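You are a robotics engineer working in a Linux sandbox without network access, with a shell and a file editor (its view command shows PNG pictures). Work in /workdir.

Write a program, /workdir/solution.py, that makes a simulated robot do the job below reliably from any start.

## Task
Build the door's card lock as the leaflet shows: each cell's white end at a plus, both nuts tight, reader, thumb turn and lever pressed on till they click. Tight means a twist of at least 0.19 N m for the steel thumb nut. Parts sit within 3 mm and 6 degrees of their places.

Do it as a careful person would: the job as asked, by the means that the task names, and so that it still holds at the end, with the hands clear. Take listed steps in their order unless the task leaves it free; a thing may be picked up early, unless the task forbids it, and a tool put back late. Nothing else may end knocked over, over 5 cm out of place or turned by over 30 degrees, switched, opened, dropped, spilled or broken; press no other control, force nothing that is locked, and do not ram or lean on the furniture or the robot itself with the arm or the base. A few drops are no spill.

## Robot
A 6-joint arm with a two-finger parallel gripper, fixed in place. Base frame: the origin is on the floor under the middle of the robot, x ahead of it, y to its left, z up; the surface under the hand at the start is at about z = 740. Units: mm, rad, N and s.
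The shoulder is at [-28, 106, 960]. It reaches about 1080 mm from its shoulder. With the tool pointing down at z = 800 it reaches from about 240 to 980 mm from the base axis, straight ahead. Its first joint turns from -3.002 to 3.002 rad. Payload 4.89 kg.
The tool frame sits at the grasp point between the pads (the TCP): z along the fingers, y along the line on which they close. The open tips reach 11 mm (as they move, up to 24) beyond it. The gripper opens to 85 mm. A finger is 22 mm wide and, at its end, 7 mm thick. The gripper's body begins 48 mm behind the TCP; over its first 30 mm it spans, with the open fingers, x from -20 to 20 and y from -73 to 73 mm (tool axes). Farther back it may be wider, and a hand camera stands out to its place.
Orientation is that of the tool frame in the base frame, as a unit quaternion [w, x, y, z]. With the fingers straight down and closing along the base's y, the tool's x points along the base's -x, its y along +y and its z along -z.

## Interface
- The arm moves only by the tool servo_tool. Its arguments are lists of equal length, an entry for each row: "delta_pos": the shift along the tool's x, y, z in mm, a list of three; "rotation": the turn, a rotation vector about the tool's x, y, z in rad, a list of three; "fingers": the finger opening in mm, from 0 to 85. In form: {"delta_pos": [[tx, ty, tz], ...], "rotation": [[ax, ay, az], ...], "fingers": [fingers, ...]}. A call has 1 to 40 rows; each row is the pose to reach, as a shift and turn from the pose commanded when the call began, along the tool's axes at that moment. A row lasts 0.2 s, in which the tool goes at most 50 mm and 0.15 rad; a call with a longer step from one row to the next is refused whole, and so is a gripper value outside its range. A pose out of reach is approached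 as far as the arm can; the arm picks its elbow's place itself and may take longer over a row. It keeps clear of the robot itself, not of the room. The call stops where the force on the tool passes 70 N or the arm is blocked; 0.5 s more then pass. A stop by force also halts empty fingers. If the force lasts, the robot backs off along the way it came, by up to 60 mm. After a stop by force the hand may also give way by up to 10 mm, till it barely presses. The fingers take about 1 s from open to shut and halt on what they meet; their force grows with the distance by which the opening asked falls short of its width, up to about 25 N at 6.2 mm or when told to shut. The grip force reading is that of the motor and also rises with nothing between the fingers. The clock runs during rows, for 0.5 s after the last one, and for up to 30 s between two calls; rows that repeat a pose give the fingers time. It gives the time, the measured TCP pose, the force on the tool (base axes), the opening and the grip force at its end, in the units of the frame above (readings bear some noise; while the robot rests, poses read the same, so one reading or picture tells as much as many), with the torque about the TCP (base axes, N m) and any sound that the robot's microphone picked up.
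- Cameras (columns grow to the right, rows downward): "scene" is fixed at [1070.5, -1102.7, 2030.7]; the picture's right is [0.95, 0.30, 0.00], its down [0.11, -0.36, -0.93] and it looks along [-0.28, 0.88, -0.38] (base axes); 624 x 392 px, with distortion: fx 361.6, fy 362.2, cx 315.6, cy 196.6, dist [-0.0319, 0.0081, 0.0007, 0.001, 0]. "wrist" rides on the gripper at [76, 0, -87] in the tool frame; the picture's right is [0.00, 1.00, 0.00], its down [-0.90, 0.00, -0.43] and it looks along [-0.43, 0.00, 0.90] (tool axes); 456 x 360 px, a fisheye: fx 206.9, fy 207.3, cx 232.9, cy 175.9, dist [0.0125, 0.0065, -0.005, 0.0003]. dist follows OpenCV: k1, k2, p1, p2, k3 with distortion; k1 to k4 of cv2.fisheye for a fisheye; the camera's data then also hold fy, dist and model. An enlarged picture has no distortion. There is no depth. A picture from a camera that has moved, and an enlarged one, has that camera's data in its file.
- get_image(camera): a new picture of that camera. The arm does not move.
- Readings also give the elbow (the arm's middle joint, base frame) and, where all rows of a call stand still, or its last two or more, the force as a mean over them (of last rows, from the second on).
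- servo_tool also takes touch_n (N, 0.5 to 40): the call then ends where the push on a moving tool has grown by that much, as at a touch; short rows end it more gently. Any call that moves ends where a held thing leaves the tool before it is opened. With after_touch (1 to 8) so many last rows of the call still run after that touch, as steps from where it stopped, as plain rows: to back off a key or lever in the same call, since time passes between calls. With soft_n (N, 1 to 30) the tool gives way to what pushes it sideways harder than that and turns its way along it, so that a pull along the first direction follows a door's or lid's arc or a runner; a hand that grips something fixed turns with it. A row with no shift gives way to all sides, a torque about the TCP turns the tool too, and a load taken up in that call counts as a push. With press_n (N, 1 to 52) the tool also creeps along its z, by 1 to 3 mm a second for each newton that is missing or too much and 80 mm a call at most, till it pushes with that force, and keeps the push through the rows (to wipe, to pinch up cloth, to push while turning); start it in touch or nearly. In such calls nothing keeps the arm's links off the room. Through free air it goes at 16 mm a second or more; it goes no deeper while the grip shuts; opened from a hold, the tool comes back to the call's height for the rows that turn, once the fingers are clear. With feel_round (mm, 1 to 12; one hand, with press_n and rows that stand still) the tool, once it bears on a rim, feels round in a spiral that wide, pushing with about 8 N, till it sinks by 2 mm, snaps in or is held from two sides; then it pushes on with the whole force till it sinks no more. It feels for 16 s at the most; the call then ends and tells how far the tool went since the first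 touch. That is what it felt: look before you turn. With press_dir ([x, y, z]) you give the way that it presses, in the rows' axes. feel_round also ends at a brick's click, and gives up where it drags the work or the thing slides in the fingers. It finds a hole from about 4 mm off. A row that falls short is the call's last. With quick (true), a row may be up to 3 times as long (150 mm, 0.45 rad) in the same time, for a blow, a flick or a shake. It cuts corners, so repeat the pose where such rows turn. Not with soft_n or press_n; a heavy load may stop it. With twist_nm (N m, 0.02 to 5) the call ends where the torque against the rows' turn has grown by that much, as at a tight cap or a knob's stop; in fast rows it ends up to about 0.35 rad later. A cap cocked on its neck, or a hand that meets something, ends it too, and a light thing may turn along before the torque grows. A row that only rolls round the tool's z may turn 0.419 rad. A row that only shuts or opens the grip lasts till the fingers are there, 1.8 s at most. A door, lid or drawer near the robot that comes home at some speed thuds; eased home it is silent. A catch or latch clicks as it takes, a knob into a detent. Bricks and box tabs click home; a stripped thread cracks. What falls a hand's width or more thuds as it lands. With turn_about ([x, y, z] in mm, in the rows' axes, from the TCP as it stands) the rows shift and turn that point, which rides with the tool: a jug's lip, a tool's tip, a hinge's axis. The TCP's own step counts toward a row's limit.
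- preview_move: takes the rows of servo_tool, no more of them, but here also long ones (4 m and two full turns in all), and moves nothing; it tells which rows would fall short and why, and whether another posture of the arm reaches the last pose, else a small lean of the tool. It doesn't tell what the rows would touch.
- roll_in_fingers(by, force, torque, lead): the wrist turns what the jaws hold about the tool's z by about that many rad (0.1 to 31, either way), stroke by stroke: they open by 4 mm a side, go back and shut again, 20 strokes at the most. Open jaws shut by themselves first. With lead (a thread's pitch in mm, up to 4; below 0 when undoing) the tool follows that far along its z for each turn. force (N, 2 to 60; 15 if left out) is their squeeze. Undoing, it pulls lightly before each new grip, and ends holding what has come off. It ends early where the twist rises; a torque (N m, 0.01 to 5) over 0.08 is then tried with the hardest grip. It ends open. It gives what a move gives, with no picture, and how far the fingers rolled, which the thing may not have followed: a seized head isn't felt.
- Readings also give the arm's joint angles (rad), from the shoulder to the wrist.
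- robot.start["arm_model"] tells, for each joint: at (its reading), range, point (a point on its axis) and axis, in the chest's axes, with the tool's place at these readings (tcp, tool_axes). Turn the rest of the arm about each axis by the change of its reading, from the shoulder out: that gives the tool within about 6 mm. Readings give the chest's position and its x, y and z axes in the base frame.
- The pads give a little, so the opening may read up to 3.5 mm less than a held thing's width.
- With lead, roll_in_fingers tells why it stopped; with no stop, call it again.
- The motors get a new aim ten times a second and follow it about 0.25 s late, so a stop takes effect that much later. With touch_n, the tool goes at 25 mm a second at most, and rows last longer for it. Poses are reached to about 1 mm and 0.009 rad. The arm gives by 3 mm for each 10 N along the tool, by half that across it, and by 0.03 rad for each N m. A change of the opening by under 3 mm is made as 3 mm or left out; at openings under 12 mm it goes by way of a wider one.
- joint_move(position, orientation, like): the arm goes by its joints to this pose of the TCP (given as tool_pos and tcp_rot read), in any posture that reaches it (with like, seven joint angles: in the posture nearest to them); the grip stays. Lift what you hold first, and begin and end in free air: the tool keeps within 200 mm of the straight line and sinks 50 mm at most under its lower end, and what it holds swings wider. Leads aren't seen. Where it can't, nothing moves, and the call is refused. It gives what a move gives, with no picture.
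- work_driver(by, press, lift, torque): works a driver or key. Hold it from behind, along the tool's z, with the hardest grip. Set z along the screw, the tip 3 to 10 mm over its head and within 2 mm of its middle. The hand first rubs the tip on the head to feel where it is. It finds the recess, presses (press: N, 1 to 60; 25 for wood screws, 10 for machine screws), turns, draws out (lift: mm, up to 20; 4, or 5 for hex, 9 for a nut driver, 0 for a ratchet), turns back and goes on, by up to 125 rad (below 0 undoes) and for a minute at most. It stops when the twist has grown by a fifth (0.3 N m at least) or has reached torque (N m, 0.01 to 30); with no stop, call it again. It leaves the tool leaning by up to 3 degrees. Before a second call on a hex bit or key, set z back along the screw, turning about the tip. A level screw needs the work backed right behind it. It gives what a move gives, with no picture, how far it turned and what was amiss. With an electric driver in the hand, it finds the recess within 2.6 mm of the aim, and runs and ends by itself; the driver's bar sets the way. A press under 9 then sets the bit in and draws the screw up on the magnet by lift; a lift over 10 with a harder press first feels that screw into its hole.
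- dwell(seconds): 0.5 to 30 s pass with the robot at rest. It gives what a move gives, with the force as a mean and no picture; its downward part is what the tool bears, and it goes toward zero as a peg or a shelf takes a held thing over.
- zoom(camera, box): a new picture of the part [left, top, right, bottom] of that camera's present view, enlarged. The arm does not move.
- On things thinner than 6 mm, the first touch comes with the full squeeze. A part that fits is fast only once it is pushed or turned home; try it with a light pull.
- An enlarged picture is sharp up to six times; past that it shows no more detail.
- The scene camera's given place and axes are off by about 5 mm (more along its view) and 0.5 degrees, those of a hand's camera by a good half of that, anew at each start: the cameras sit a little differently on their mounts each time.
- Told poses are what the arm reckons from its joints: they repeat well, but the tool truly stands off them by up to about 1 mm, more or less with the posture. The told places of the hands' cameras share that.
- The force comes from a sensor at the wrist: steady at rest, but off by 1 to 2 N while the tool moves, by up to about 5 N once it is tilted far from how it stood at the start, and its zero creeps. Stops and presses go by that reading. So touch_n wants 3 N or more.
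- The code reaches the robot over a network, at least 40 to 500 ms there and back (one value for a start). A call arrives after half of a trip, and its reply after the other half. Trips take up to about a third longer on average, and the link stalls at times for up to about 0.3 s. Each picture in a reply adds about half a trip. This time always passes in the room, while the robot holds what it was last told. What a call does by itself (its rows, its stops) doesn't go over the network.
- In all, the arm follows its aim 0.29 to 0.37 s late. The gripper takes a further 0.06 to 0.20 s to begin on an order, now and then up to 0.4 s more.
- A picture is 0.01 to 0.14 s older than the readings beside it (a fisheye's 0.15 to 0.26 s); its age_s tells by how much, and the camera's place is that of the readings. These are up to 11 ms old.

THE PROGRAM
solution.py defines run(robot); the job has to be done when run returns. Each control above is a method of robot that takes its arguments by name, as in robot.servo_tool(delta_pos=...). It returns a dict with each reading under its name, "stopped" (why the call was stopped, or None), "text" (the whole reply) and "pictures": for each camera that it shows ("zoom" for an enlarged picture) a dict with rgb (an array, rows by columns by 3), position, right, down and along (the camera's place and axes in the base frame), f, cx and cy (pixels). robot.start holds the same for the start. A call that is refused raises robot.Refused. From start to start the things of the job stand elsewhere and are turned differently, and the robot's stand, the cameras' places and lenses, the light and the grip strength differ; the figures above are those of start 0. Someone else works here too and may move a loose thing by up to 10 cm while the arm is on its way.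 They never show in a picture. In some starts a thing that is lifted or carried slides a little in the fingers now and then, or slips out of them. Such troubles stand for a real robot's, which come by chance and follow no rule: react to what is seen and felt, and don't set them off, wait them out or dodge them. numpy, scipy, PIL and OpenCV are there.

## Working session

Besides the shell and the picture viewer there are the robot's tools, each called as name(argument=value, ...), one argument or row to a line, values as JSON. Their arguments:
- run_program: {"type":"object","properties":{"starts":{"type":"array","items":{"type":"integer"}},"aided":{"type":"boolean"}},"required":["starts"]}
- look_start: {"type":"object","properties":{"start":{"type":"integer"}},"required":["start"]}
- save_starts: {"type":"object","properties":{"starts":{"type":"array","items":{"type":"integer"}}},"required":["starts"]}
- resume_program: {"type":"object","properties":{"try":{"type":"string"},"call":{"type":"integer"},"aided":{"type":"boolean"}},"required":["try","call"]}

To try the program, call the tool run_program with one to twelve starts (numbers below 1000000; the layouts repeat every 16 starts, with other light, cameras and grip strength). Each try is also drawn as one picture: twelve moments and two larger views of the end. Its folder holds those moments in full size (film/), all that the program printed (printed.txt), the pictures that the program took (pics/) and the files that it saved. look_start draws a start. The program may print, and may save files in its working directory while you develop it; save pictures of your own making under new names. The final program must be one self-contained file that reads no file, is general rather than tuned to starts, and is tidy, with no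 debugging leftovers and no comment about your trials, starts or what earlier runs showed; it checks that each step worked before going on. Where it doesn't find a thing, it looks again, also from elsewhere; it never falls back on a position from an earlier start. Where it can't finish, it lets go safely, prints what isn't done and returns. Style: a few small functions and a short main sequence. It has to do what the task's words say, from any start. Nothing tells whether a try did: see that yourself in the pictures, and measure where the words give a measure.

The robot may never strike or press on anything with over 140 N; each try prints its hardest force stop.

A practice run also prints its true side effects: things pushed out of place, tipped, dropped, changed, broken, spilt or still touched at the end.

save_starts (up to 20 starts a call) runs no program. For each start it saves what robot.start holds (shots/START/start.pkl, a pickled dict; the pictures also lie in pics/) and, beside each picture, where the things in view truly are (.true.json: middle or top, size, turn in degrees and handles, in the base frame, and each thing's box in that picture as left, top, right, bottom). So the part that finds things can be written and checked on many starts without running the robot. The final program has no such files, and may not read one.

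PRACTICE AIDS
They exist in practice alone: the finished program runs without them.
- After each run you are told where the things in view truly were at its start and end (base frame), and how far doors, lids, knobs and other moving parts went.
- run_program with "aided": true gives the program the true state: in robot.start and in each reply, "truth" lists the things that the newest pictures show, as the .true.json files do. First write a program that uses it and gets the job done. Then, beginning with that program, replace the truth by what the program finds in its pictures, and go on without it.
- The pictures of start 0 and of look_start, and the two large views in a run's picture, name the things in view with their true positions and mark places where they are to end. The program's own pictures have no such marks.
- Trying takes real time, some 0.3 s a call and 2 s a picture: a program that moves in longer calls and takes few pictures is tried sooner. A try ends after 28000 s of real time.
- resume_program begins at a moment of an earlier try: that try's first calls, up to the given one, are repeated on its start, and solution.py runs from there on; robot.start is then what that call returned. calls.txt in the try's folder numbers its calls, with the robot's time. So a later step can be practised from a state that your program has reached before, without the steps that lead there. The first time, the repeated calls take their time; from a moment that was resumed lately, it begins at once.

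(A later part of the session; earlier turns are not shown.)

View /workdir/pics/all_scene0.png

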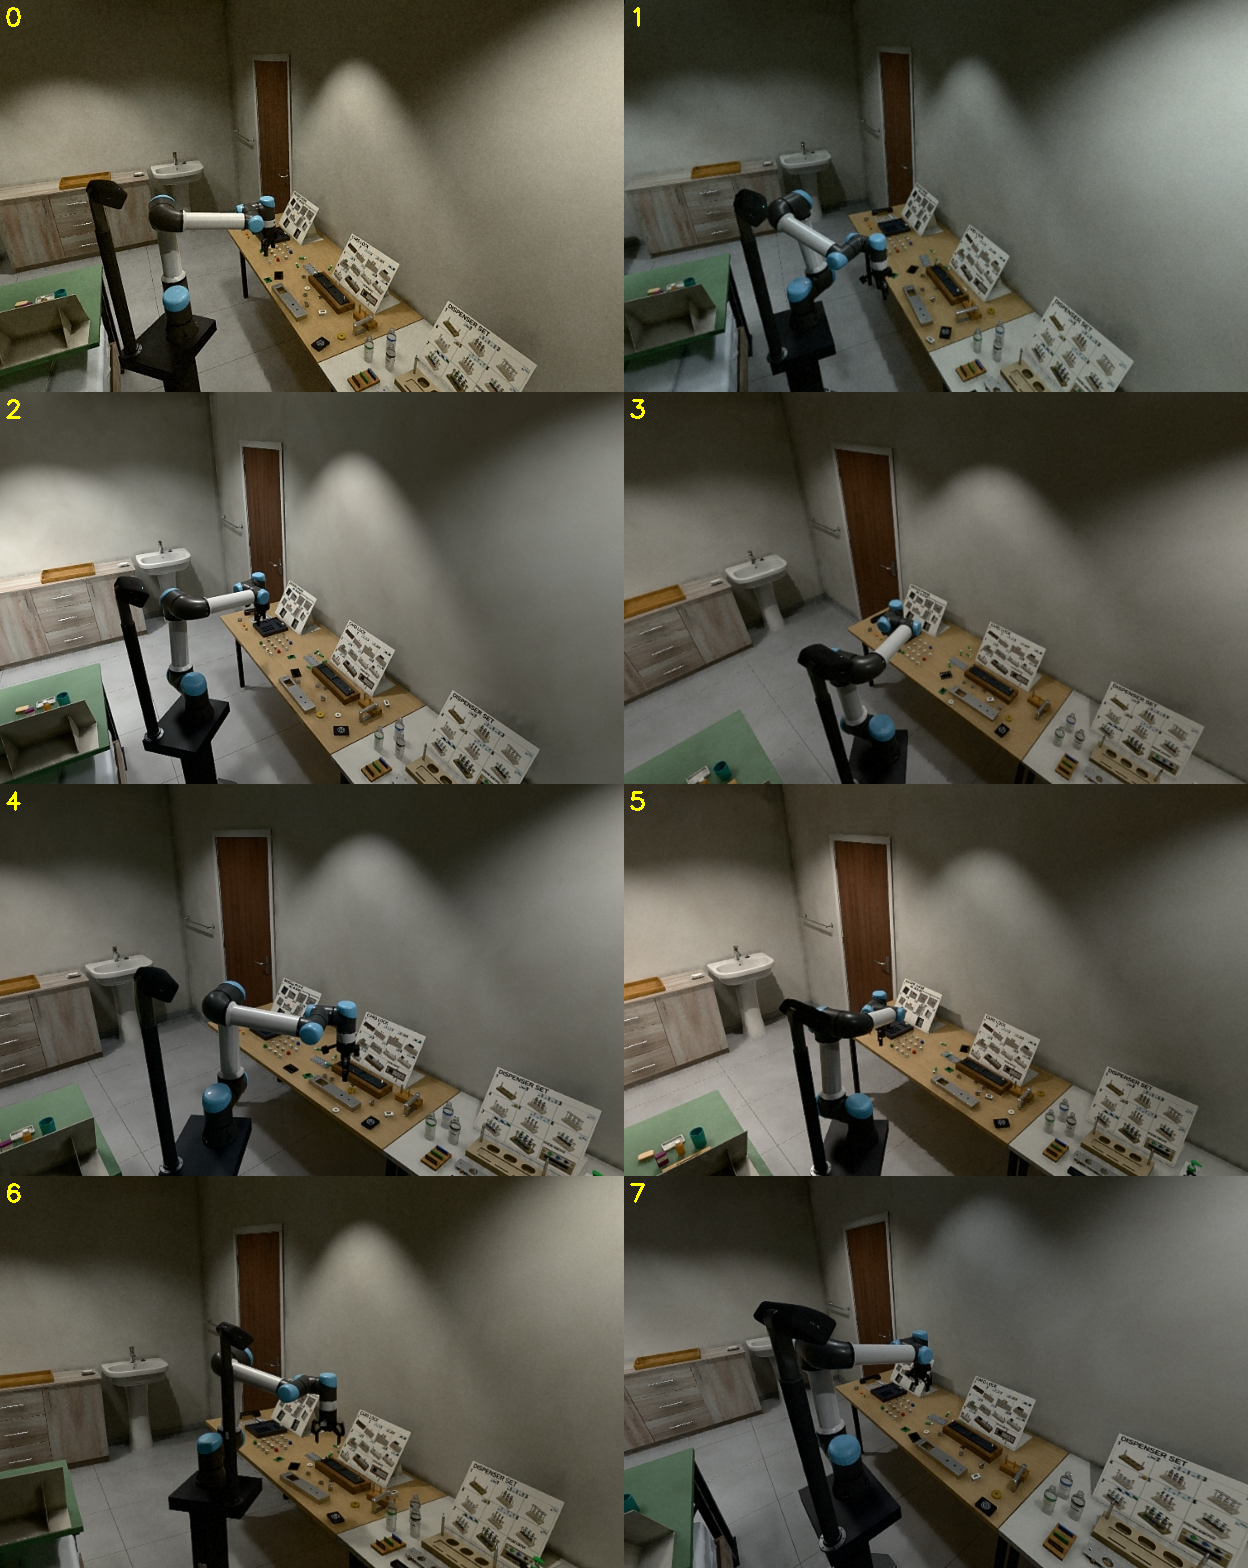

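View /workdir/pics/all_wrist0.png

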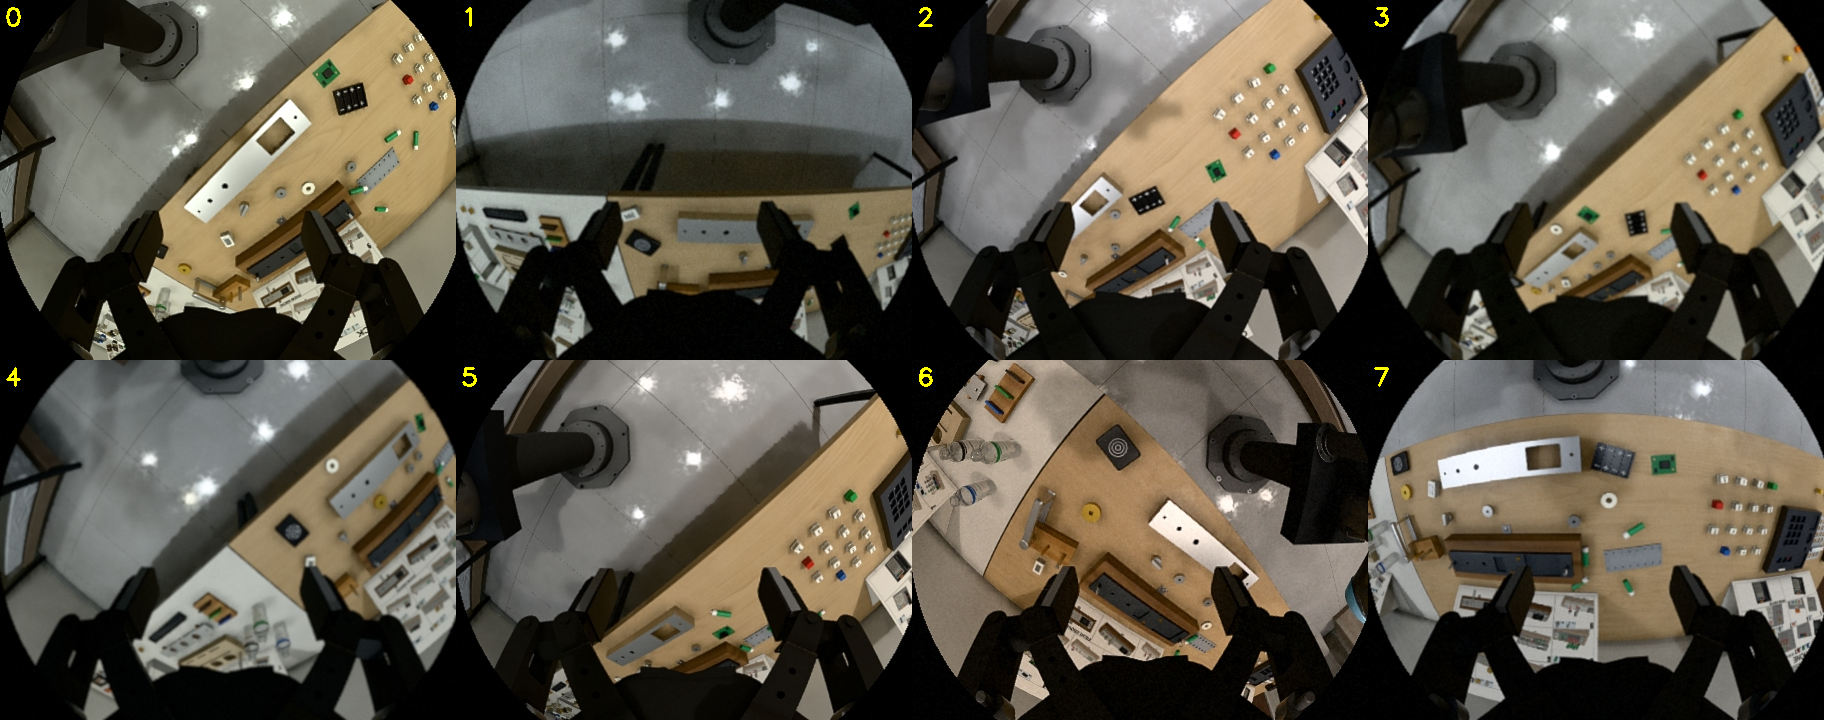

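```bash
cd /workdir; mkdir -p dev; cat > dev/base.py <<'E'
import numpy as np, cv2, pickle, json
from scipy.spatial.transform import Rotation as Rot
def quat_R(q): return Rot.from_quat([q[1],q[2],q[3],q[0]]).as_matrix()
def down(yaw, pitch=0.0):
    """tool pointing down; yaw = direction in which the camera looks (tool -x); pitch tilts the fingers forward"""
    R=np.array([[-1,0,0],[0,1,0],[0,0,-1.0]])
    return Rot.from_euler('z',yaw).as_matrix()@Rot.from_euler('y',-pitch).as_matrix()@R
class Arm:
    def __init__(s,robot):
        s.r=robot; s.last=robot.start; s.f=85.0
    @property
    def p(s): return np.array(s.last['tool_pos'],float)
    @property
    def R(s): return quat_R(s.last['tcp_rot'])
    def move(s,p,R=None,f=None,step=45,hold=0,**kw):
        if f is not None: s.f=f
        R=s.R if R is None else R
        while True:
            d=s.R.T@(np.array(p,float)-s.p); w=Rot.from_matrix(s.R.T@R).as_rotvec()
            n=max(1,int(np.ceil(max(np.linalg.norm(d)/step,np.linalg.norm(w)/0.14))))
            m=min(n,40-hold)
            t=[(i+1)/n for i in range(m)]+[m/n]*hold
            s.last=s.r.servo_tool(delta_pos=[(d*k).tolist() for k in t],rotation=[(w*k).tolist() for k in t],fingers=[s.f]*len(t),**kw)
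            if m==n or s.last['stopped']: return s.last
E
cat dev/base.py > solution.py; cat >> solution.py <<'E'
import time
def run(robot):
    a=Arm(robot)
    print(robot.start.get('truth'))
    r=a.move([600,-80,1000],down(0.05,0.5))
    print(r['text']); print(r.keys(), r['pictures'].keys())
    r=robot.get_image(camera='wrist'); print(r['text']); print(r.keys())
    r=robot.zoom(camera='wrist',box=[100,40,360,250]); print(r['text']); print({k:(v if k!='rgb' else v.shape) for k,v in r['pictures']['zoom'].items()})
    r=a.move([600,-80,1000],down(0.05,0.0))
    r=robot.get_image(camera='wrist')
    r=robot.zoom(camera='wrist',box=[100,40,360,250])
    print(r.get('truth'))
E
```

```text
(no output)
```

run_program(
  starts=[7],
  aided=true,
)

```text
start 7: the program ran to its end; ended at 7 s after 6 calls; force stops 0; side effects: none; picture: runs/003_start7/film.png
truly, at the start (base frame, mm): long spindle middle [694.0, -336.0, 783.0], turned -81.0 degrees; short spindle middle [701.0, -379.0, 777.0], turned -81.0 degrees; spring cassette middle [530.0, -405.0, 746.0], turned 114.0 degrees; clutch motor middle [533.0, -283.0, 750.0], turned 72.0 degrees; circuit board middle [508.0, 255.0, 746.0], turned -172.0 degrees; cell holder middle [503.0, 151.0, 745.0], turned 75.0 degrees; green cell middle [651.0, 199.0, 747.0], turned -55.0 degrees; green cell middle [809.0, 199.0, 747.0], turned 26.0 degrees; green cell middle [714.0, 93.0, 747.0], turned -180.0 degrees; green cell middle [793.0, 77.0, 747.0], turned 131.0 degrees; lock cover middle [495.0, -71.0, 754.0], turned -88.0 degrees; nylon bush middle [584.0, 145.0, 744.0], turned -75.0 degrees; steel thumb nut middle [628.0, 72.0, 747.0], turned 137.0 degrees; steel thumb nut middle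 [600.0, -125.0, 747.0], turned -66.0 degrees; card reader middle [448.0, -413.0, 747.0], turned -87.0 degrees; thumb turn middle [611.0, -253.0, 754.0], turned 83.0 degrees
truly, at the end (base frame, mm): long spindle middle [694.0, -336.0, 783.0], turned -81.0 degrees; short spindle middle [701.0, -379.0, 777.0], turned -81.0 degrees; spring cassette middle [530.0, -405.0, 746.0], turned 114.0 degrees; clutch motor middle [533.0, -283.0, 750.0], turned 72.0 degrees; circuit board middle [508.0, 255.0, 746.0], turned -172.0 degrees; cell holder middle [503.0, 151.0, 745.0], turned 75.0 degrees; green cell middle [651.0, 199.0, 747.0], turned -55.0 degrees; green cell middle [809.0, 199.0, 747.0], turned 26.0 degrees; green cell middle [793.0, 77.0, 747.0], turned 131.0 degrees; lock cover middle [495.0, -71.0, 754.0], turned -88.0 degrees; nylon bush middle [584.0, 145.0, 744.0], turned -75.0 degrees; steel thumb nut middle [628.0, 72.0, 747.0], turned 137.0 degrees; steel thumb nut middle [600.0, -125.0, 747.0], turned -66.0 degrees; card reader middle [448.0, -413.0, 747.0], turned -87.0 degrees; thumb turn middle [611.0, -253.0, 754.0], turned 83.0 degrees; lever handle middle [657.0, -432.0, 791.0], turned -81.0 degrees
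8,  -87.1, 1039.1]), 'right': array([-0.0513,  0.9987, -0.0022]), 'down': array([0.585 , 0.0319, 0.8103]), 'along': array([ 0.8094,  0.0402, -0.5859]), 'f': 262.7, 'cx': 234.8, 'cy': 290.7, 'age_s': 0.212, 'rgb': (456, 456, 3)}
[{'name': 'long spindle', 'centre': [694.0, -336.0, 783.0], 'size': [8.0, 8.0, 75.0], 'yaw': -81.0, 'tilt': 0, 'foot_top_z': [746.0, 821.0]}, {'name': 'short spindle', 'centre': [701.0, -379.0, 777.0], 'size': [6.0, 6.0, 62.0], 'yaw': -81.0, 'tilt': 0, 'foot_top_z': [746.0, 808.0]}, {'name': 'spring cassette', 'centre': [530.0, -405.0, 746.0], 'size': [42.0, 42.0, 12.0], 'yaw': 114.0, 'tilt': 0, 'foot_top_z': [740.0, 752.0]}, {'name': 'clutch motor', 'centre': [533.0, -283.0, 750.0], 'size': [24.0, 40.0, 20.0], 'yaw': 72.0, 'tilt': 0, 'foot_top_z': [740.0, 760.0]}, {'name': 'circuit board', 'centre': [508.0, 255.0, 746.0], 'size': [40.0, 52.0, 12.0], 'yaw': -172.0, 'tilt': 0, 'foot_top_z': [740.0, 751.0]}, {'name': 'cell holder', 'centre': [503.0, 151.0, 745.0], 'size': [76.0, 54.0, 10.0], 'yaw': 75.0, 'tilt': 0, 'foot_top_z': [740.0, 750.0]}, {'name': 'green cell', 'centre': [651.0, 199.0, 747.0], 'size': [50.0, 14.0, 14.0], 'yaw': -55.0, 'tilt': 106, 'foot_top_z': [738.0, 756.0]}, {'name': 'green cell', 'centre': [809.0, 199.0, 747.0], 'size': [50.0, 14.0, 14.0], 'yaw': 26.0, 'tilt': 0, 'foot_top_z': [740.0, 754.0]}, {'name': 'green cell', 'centre': [793.0, 77.0, 747.0], 'size': [50.0, 14.0, 14.0], 'yaw': 131.0, 'tilt': 0, 'foot_top_z': [740.0, 754.0]}, {'name': 'lock cover', 'centre': [495.0, -71.0, 754.0], 'size': [324.0, 66.0, 29.0], 'yaw': -88.0, 'tilt': 0, 'foot_top_z': [740.0, 769.0]}, {'name': 'nylon bush', 'centre': [584.0, 145.0, 744.0], 'size': [32.0, 32.0, 8.0], 'yaw': -75.0, 'tilt': 0, 'foot_top_z': [740.0, 748.0]}, {'name': 'steel thumb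 nut', 'centre': [628.0, 72.0, 747.0], 'size': [27.0, 27.0, 14.0], 'yaw': 137.0, 'tilt': 0, 'foot_top_z': [740.0, 754.0]}, {'name': 'steel thumb nut', 'centre': [600.0, -125.0, 747.0], 'size': [27.0, 27.0, 14.0], 'yaw': -66.0, 'tilt': 0, 'foot_top_z': [740.0, 754.0]}, {'name': 'card reader', 'centre': [448.0, -413.0, 747.0], 'size': [78.0, 56.0, 14.0], 'yaw': -87.0, 'tilt': 0, 'foot_top_z': [740.0, 754.0]}, {'name': 'thumb turn', 'centre': [611.0, -253.0, 754.0], 'size': [24.0, 32.0, 28.0], 'yaw': 83.0, 'tilt': 0, 'foot_top_z': [740.0, 768.0]}, {'name': 'lever handle', 'centre': [657.0, -432.0, 791.0], 'size': [24.0, 126.0, 43.0], 'yaw': -81.0, 'tilt': 0, 'foot_top_z': [770.0, 813.0]}]
```

```bash
cd /workdir; ls -R runs/003_start7; cut -c1-400 runs/003_start7/printed.txt; cat runs/003_start7/calls.txt | cut -c1-300
```

```text
runs/003_start7:
calls.txt
film
film.png
pics
printed.txt
solution.py

runs/003_start7/film:
00_0s.png
01_0s.png
02_0s.png
03_6s.png
04_6s.png
05_6s.png
06_6s.png
07_6s.png
08_6s.png
09_7s.png
10_7s.png
11_7s.png

runs/003_start7/pics:
000_scene.json
000_scene.png
000_wrist.json
000_wrist.png
002_wrist.json
002_wrist.png
003_zoom.json
003_zoom.png
006_wrist.json
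006_wrist.png
007_zoom.json
007_zoom.png
[{'name': 'long spindle', 'centre': [694.0, -336.0, 783.0], 'size': [8.0, 8.0, 75.0], 'yaw': -81.0, 'tilt': 0, 'foot_top_z': [746.0, 821.0]}, {'name': 'short spindle', 'centre': [701.0, -379.0, 777.0], 'size': [6.0, 6.0, 62.0], 'yaw': -81.0, 'tilt': 0, 'foot_top_z': [746.0, 808.0]}, {'name': 'spring cassette', 'centre': [530.0, -405.0, 746.0], 'size': [42.0, 42.0, 12.0], 'yaw': 114.0, 'tilt': 0, '
clock: 2.1
tool_pos: [599.7, -80.8, 999.8]
tcp_rot: [0.245, -0.023, 0.969, 0.008]
force: [1.1, 1.7, -0.5]
ft_torque: [-0.2, 0.1, -0.12]
grip_width: 85.3
grip_force: 0.0
joint angles: [-0.517, -0.017, 0.0, 2.164, 2.574, 1.311, -0.508]
elbow: [57.0, 10.0, 1385.0]
joints allow a turn about the tool's z of: [3.491, -2.443]
chest position: [-0.1, -0.1, 960.0]
chest axes: [[1.0, -0.0001, 0.0], [0.0001, 1.0, 0.0], [0.0, 0.0, 1.0]]
dict_keys(['stopped', 'text', 'clock', 'tool_pos', 'tcp_rot', 'force', 'ft_torque', 'grip_width', 'grip_force', 'joint angles', 'elbow', "joints allow a turn about the tool's z of", 'chest position', 'chest axes', 'truth', 'pictures']) dict_keys([])
taken
dict_keys(['stopped', 'text', 'taken', 'truth', 'pictures'])
1.27 times; it has an f, cx and cy of its own
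{'position': array([ 489.8,  -87.1, 1039.1]), 'right': array([-0.0513,  0.9987, -0.0022]), 'down': array([0.585 , 0.0319, 0.8103]), 'along': array([ 0.8094,  0.0402, -0.5859]), 'f': 262.7, 'cx': 234.8, 'cy': 290.7, 'age_s': 0.212, 'rgb': (456, 456, 3)}
[{'name': 'long spindle', 'centre': [694.0, -336.0, 783.0], 'size': [8.0, 8.0, 75.0], 'yaw': -81.0, 'tilt': 0, 'foot_top_z': [746.0, 821.0]}, {'name': 'short spindle', 'centre': [701.0, -379.0, 777.0], 'size': [6.0, 6.0, 62.0], 'yaw': -81.0, 'tilt': 0, 'foot_top_z': [746.0, 808.0]}, {'name': 'spring cassette', 'centre': [530.0, -405.0, 746.0], 'size': [42.0, 42.0, 12.0], 'yaw': 114.0, 'tilt': 0, '
1 2.1 s servo_tool
2 2.6 s get_image
3 3.3 s zoom
4 5.5 s servo_tool
5 6.0 s get_image
6 6.8 s zoom
```

View /workdir/runs/003_start7/film.png

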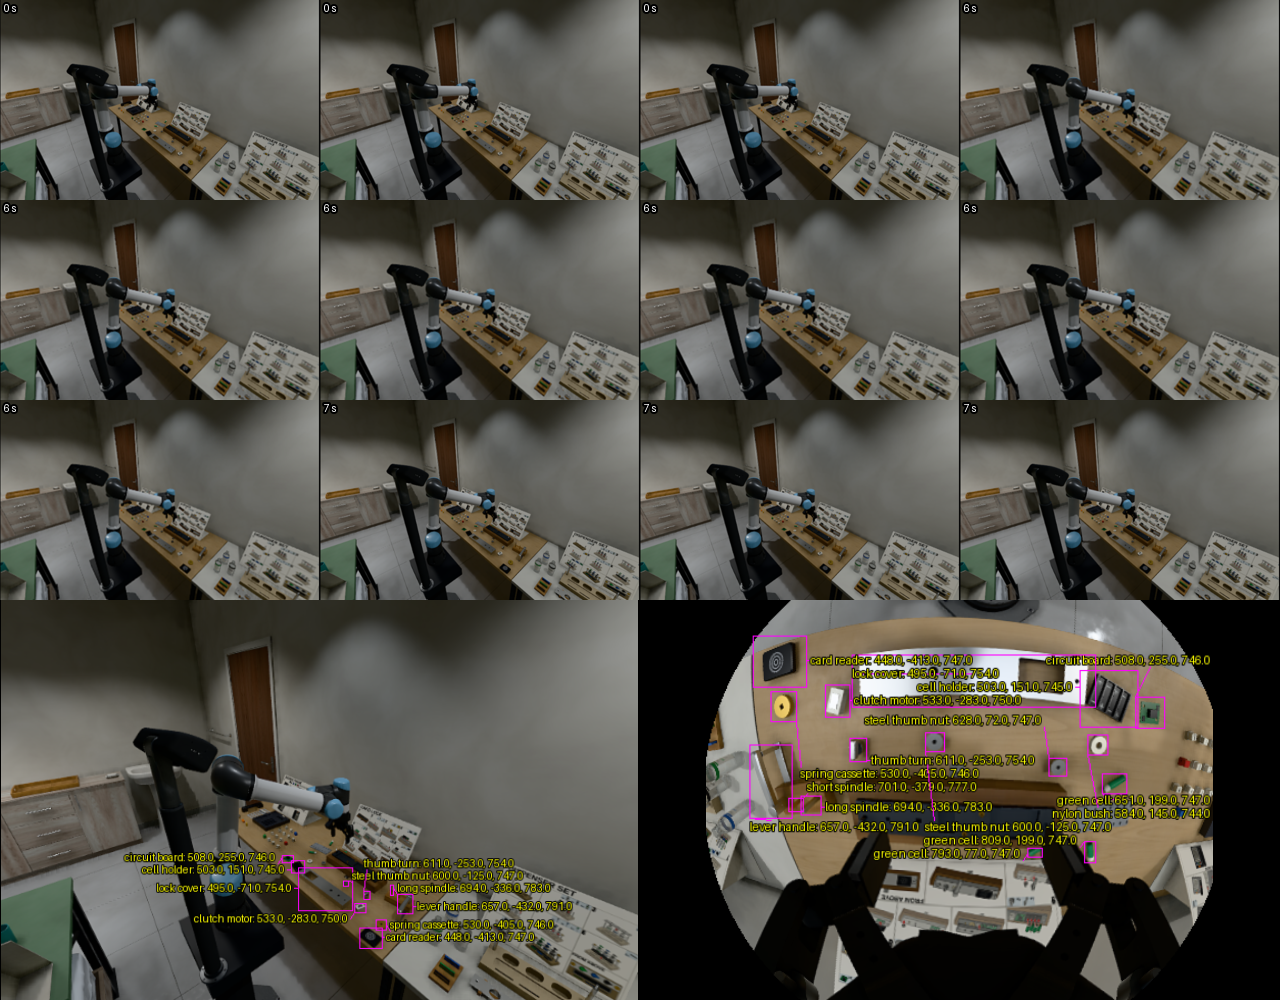

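```bash
cd /workdir; cat > dev/mont.py <<'E'
import sys,cv2,numpy as np
# mont.py out scale cols rot files...
out,sc,cols,rot=sys.argv[1],float(sys.argv[2]),int(sys.argv[3]),int(sys.argv[4])
ims=[]
for f in sys.argv[5:]:
    im=cv2.imread(f)
    if rot: im=im[::-1,::-1]
    im=cv2.resize(im,None,fx=sc,fy=sc,interpolation=cv2.INTER_CUBIC if sc>1 else cv2.INTER_AREA)
    cv2.putText(im,f.split('/')[-1][:-4],(3,14),0,0.5,(0,255,255),1)
    ims.append(im)
H=max(i.shape[0] for i in ims);W=max(i.shape[1] for i in ims)
rows=(len(ims)+cols-1)//cols
M=np.zeros((rows*H,cols*W,3),np.uint8)
for k,i in enumerate(ims): M[k//cols*H:k//cols*H+i.shape[0],k%cols*W:k%cols*W+i.shape[1]]=i
cv2.imwrite(out,M)
E
python3 dev/mont.py pics/m.png 1.6 2 1 runs/003_start7/pics/00[2367]*.png
```

```text
(no output)
```

View /workdir/pics/m.png

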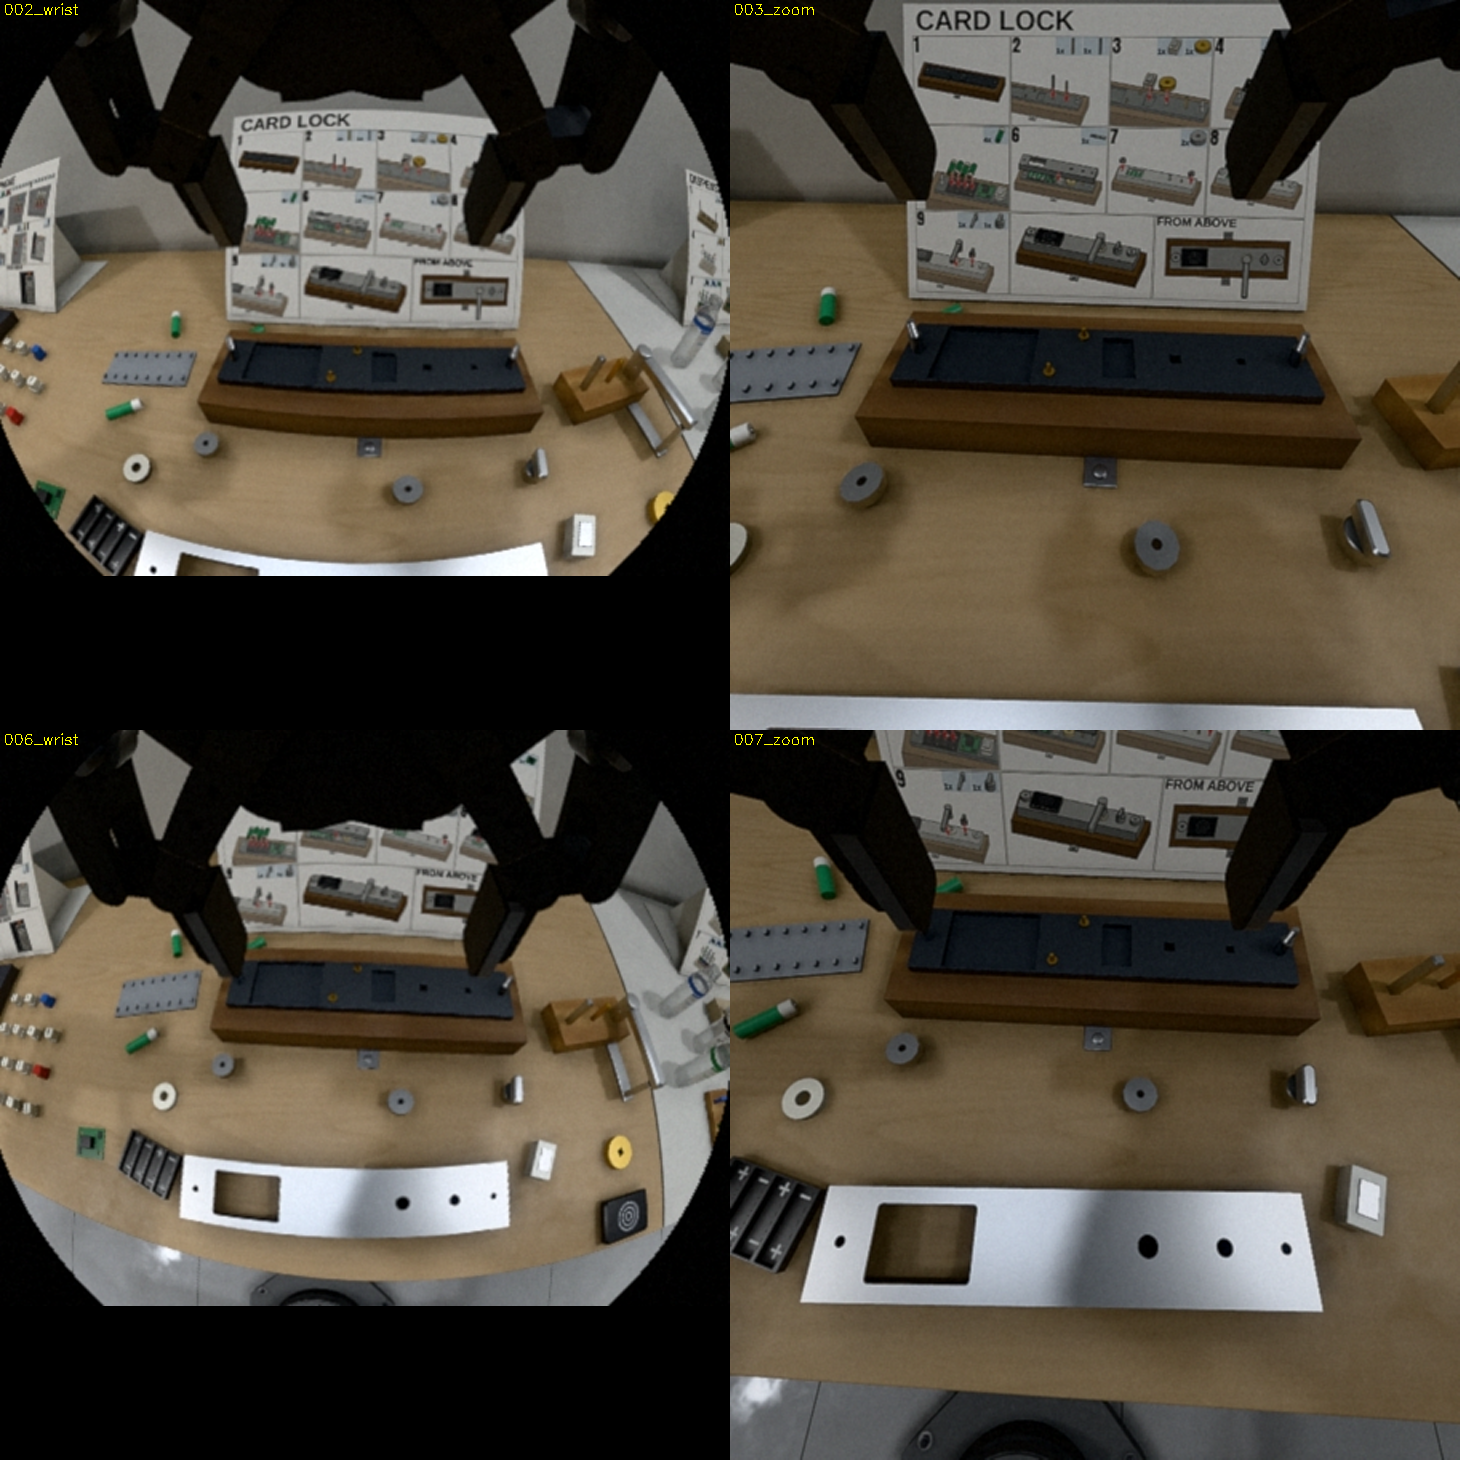

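```bash
cd /workdir; cat >> dev/base.py <<'E'
def project(cam,P):
    P=np.atleast_2d(np.asarray(P,float))-cam['position']
    x,y,z=P@cam['right'],P@cam['down'],P@cam['along']
    m=cam.get('model')
    if m=='fisheye':
        r=np.hypot(x,y)+1e-9; t=np.arctan2(r,z); k=cam['dist']
        td=t*(1+k[0]*t**2+k[1]*t**4+k[2]*t**6+k[3]*t**8)
        return np.c_[cam['cx']+cam['f']*td*x/r,cam['cy']+cam['fy']*td*y/r]
    a,b=x/z,y/z
    if m=='radial':
        k=cam['dist']; r2=a*a+b*b; g=1+k[0]*r2+k[1]*r2**2+k[4]*r2**3
        a,b=a*g+2*k[2]*a*b+k[3]*(r2+2*a*a),b*g+k[2]*(r2+2*b*b)+2*k[3]*a*b
    return np.c_[cam['cx']+cam['f']*a,cam['cy']+cam.get('fy',cam['f'])*b]
E
cat dev/base.py > solution.py; cat >> solution.py <<'E'
def run(robot):
    a=Arm(robot)
    r=a.move([660,-80,1000],down(0.05,0.75))
    r=robot.get_image(camera='wrist')
    r=a.move([600,-80,1000],down(0.05,0.75))
    r=robot.get_image(camera='wrist')
    for y in (195,150,105):
      for x in (265,220,175,130):
        r=robot.zoom(camera='wrist',box=[x-5,y-5,x+65,y+55])
E
```

```text
(no output)
```

run_program(
  starts=[7],
)

```text
start 7: the program ran to its end; ended at 14 s after 16 calls; force stops 0; side effects: none; picture: runs/004_start7/film.png
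truly, at the start (base frame, mm): long spindle middle [694.0, -336.0, 783.0], turned -81.0 degrees; short spindle middle [701.0, -379.0, 777.0], turned -81.0 degrees; spring cassette middle [530.0, -405.0, 746.0], turned 114.0 degrees; clutch motor middle [533.0, -283.0, 750.0], turned 72.0 degrees; circuit board middle [508.0, 255.0, 746.0], turned -172.0 degrees; cell holder middle [503.0, 151.0, 745.0], turned 75.0 degrees; green cell middle [651.0, 199.0, 747.0], turned -55.0 degrees; green cell middle [809.0, 199.0, 747.0], turned 26.0 degrees; green cell middle [714.0, 93.0, 747.0], turned -180.0 degrees; green cell middle [793.0, 77.0, 747.0], turned 131.0 degrees; lock cover middle [495.0, -71.0, 754.0], turned -88.0 degrees; nylon bush middle [584.0, 145.0, 744.0], turned -75.0 degrees; steel thumb nut middle [628.0, 72.0, 747.0], turned 137.0 degrees; steel thumb nut middle [600.0, -125.0, 747.0], turned -66.0 degrees; card reader middle [448.0, -413.0, 747.0], turned -87.0 degrees; thumb turn middle [611.0, -253.0, 754.0], turned 83.0 degrees
truly, at the end (base frame, mm): long spindle middle [694.0, -336.0, 783.0], turned -81.0 degrees; short spindle middle [701.0, -379.0, 777.0], turned -81.0 degrees; spring cassette middle [530.0, -405.0, 746.0], turned 114.0 degrees; clutch motor middle [533.0, -283.0, 750.0], turned 72.0 degrees; circuit board middle [508.0, 255.0, 746.0], turned -172.0 degrees; cell holder middle [503.0, 151.0, 745.0], turned 75.0 degrees; green cell middle [651.0, 199.0, 747.0], turned -55.0 degrees; green cell middle [809.0, 199.0, 747.0], turned 26.0 degrees; lock cover middle [495.0, -71.0, 754.0], turned -88.0 degrees; nylon bush middle [584.0, 145.0, 744.0], turned -75.0 degrees; steel thumb nut middle [628.0, 72.0, 747.0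], turned 137.0 degrees; steel thumb nut middle [600.0, -125.0, 747.0], turned -66.0 degrees; card reader middle [448.0, -413.0, 747.0], turned -87.0 degrees; thumb turn middle [611.0, -253.0, 754.0], turned 83.0 degrees; lever handle middle [657.0, -432.0, 791.0], turned -81.0 degrees; leaflet middle [924.0, -90.0, 873.0], turned -90.0 degrees
```

```bash
cd /workdir; ls runs/004_start7/pics/*.png; python3 dev/mont.py pics/m.png 1 4 1 runs/004_start7/pics/*zoom.png
```

```text
runs/004_start7/pics/000_scene.png
runs/004_start7/pics/000_wrist.png
runs/004_start7/pics/002_wrist.png
runs/004_start7/pics/004_wrist.png
runs/004_start7/pics/006_zoom.png
runs/004_start7/pics/007_zoom.png
runs/004_start7/pics/008_zoom.png
runs/004_start7/pics/009_zoom.png
runs/004_start7/pics/010_zoom.png
runs/004_start7/pics/011_zoom.png
runs/004_start7/pics/012_zoom.png
runs/004_start7/pics/014_zoom.png
runs/004_start7/pics/015_zoom.png
runs/004_start7/pics/016_zoom.png
runs/004_start7/pics/017_zoom.png
runs/004_start7/pics/018_zoom.png
```

View /workdir/pics/m.png

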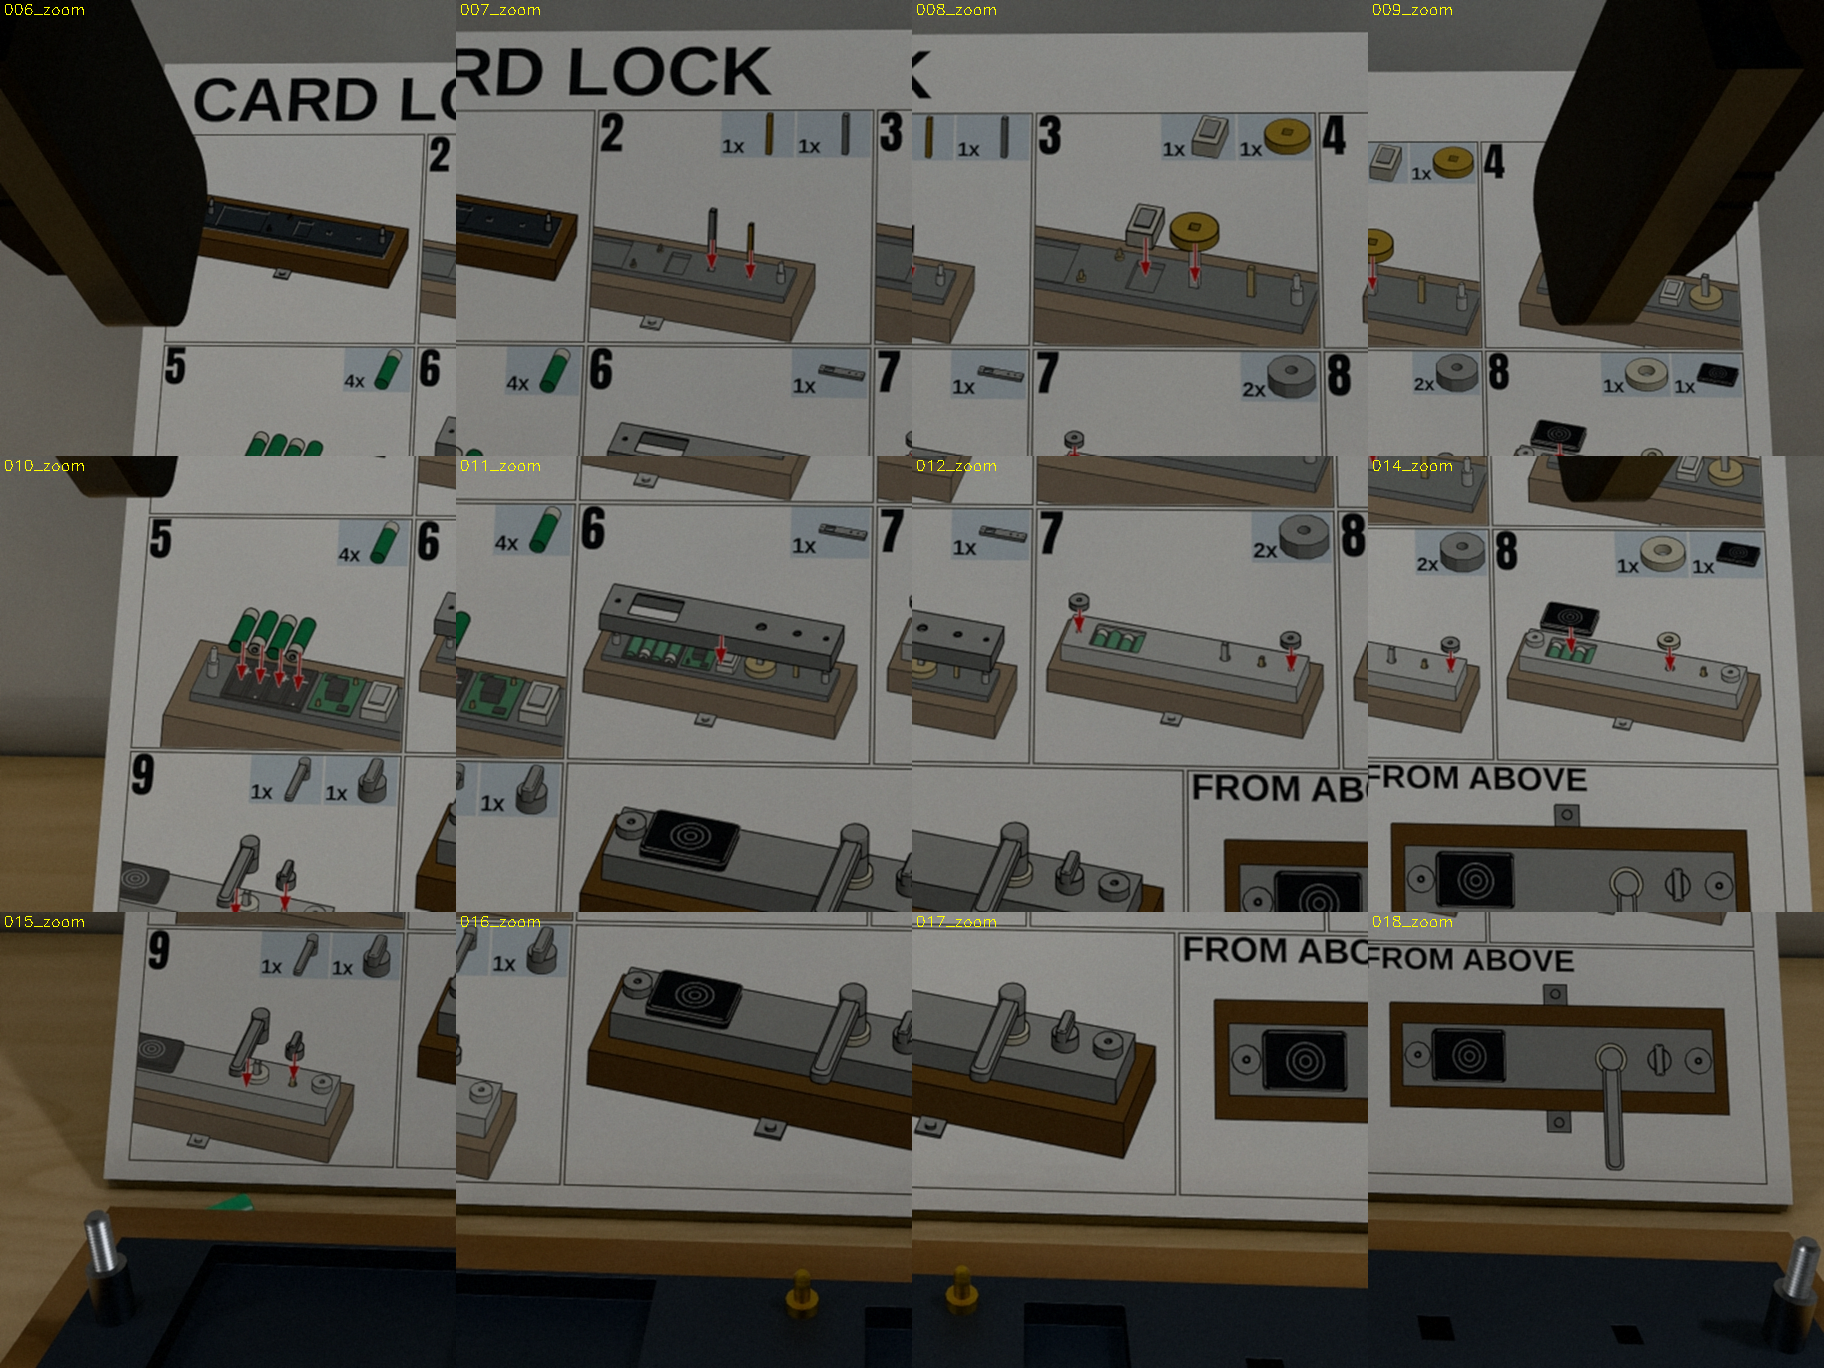

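```bash
cd /workdir; cat >> dev/base.py <<'E'
CAM_T=np.array([76.,0,-87]); 
CAM_R=np.array([[0,1,0],[-0.9031,0,-0.4294],[-0.4294,0,0.9031]])
def wrist_cam(a):
    c=dict(a.r.start['pictures']['wrist']); R=a.R
    c['position']=a.p+R@CAM_T; c['right'],c['down'],c['along']=CAM_R@R.T
    return c
def zoom_at(a,P,size):
    c=wrist_cam(a); u,v=project(c,P)[0]
    h=max(20,c['f']*size/2/np.linalg.norm(np.array(P)-c['position']))
    u=np.clip(u,h,456-h); v=np.clip(v,h,360-h)
    return a.r.zoom(camera='wrist',box=[float(u-h),float(v-h),float(u+h),float(v+h)])['pictures']['zoom']
def view(a,P,yaw,dist,tilt):
    """camera at dist from P, the ray tilted from the vertical by tilt, tool straight down"""
    R=down(yaw); fw=np.array([np.cos(yaw),np.sin(yaw),0])
    C=np.array(P,float)+dist*(np.array([0,0,np.cos(tilt)])-np.sin(tilt)*fw)
    return a.move(C-R@CAM_T,R,hold=1)
E
cat dev/base.py > solution.py; cat >> solution.py <<'E'
def run(robot):
    a=Arm(robot)
    a.move([700,-90,1000],down(0.0,0.75))
    a.move([780,-90,1040],down(0.0,0.75))
    robot.get_image(camera='wrist')
    def L(u,v): return np.array([924,-90,873])+np.array([0,-1,0])*u+np.array([0.5,0,0.866])*v
    for v in (70,-10,-95):
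        for u in (-135,-45,45,135):
            zoom_at(a,L(u,v),120)
    a.move([700,-90,1000],down(0.0,0.0))
E
```

```text
(no output)
```

run_program(
  starts=[7],
)

```text
start 7: the program ran to its end; ended at 16 s after 16 calls; force stops 0; side effects: none; picture: runs/005_start7/film.png
truly, at the start (base frame, mm): long spindle middle [694.0, -336.0, 783.0], turned -81.0 degrees; short spindle middle [701.0, -379.0, 777.0], turned -81.0 degrees; spring cassette middle [530.0, -405.0, 746.0], turned 114.0 degrees; clutch motor middle [533.0, -283.0, 750.0], turned 72.0 degrees; circuit board middle [508.0, 255.0, 746.0], turned -172.0 degrees; cell holder middle [503.0, 151.0, 745.0], turned 75.0 degrees; green cell middle [651.0, 199.0, 747.0], turned -55.0 degrees; green cell middle [809.0, 199.0, 747.0], turned 26.0 degrees; green cell middle [714.0, 93.0, 747.0], turned -180.0 degrees; green cell middle [793.0, 77.0, 747.0], turned 131.0 degrees; lock cover middle [495.0, -71.0, 754.0], turned -88.0 degrees; nylon bush middle [584.0, 145.0, 744.0], turned -75.0 degrees; steel thumb nut middle [628.0, 72.0, 747.0], turned 137.0 degrees; steel thumb nut middle [600.0, -125.0, 747.0], turned -66.0 degrees; card reader middle [448.0, -413.0, 747.0], turned -87.0 degrees; thumb turn middle [611.0, -253.0, 754.0], turned 83.0 degrees
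truly, at the end (base frame, mm): long spindle middle [694.0, -336.0, 783.0], turned -81.0 degrees; short spindle middle [701.0, -379.0, 777.0], turned -81.0 degrees; spring cassette middle [530.0, -405.0, 746.0], turned 114.0 degrees; clutch motor middle [533.0, -283.0, 750.0], turned 72.0 degrees; circuit board middle [508.0, 255.0, 746.0], turned -172.0 degrees; cell holder middle [503.0, 151.0, 745.0], turned 75.0 degrees; green cell middle [651.0, 199.0, 747.0], turned -55.0 degrees; green cell middle [809.0, 199.0, 747.0], turned 26.0 degrees; green cell middle [793.0, 77.0, 747.0], turned 131.0 degrees; lock cover middle [495.0, -71.0, 754.0], turned -88.0 degrees; nylon bush middle [584.0, 145.0, 744.0], turned -75.0 degrees; steel thumb nut middle [628.0, 72.0, 747.0], turned 137.0 degrees; steel thumb nut middle [600.0, -125.0, 747.0], turned -66.0 degrees; card reader middle [448.0, -413.0, 747.0], turned -87.0 degrees; thumb turn middle [611.0, -253.0, 754.0], turned 83.0 degrees; lever handle middle [657.0, -432.0, 791.0], turned -81.0 degrees
```

```bash
cd /workdir; python3 dev/mont.py pics/m.png 1 4 1 runs/005_start7/pics/*zoom.png; python3 -c "
import cv2
m=cv2.imread('pics/m.png'); cv2.imwrite('pics/m.png',cv2.convertScaleAbs(m,alpha=1.7))"
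```

```text
(no output)
```

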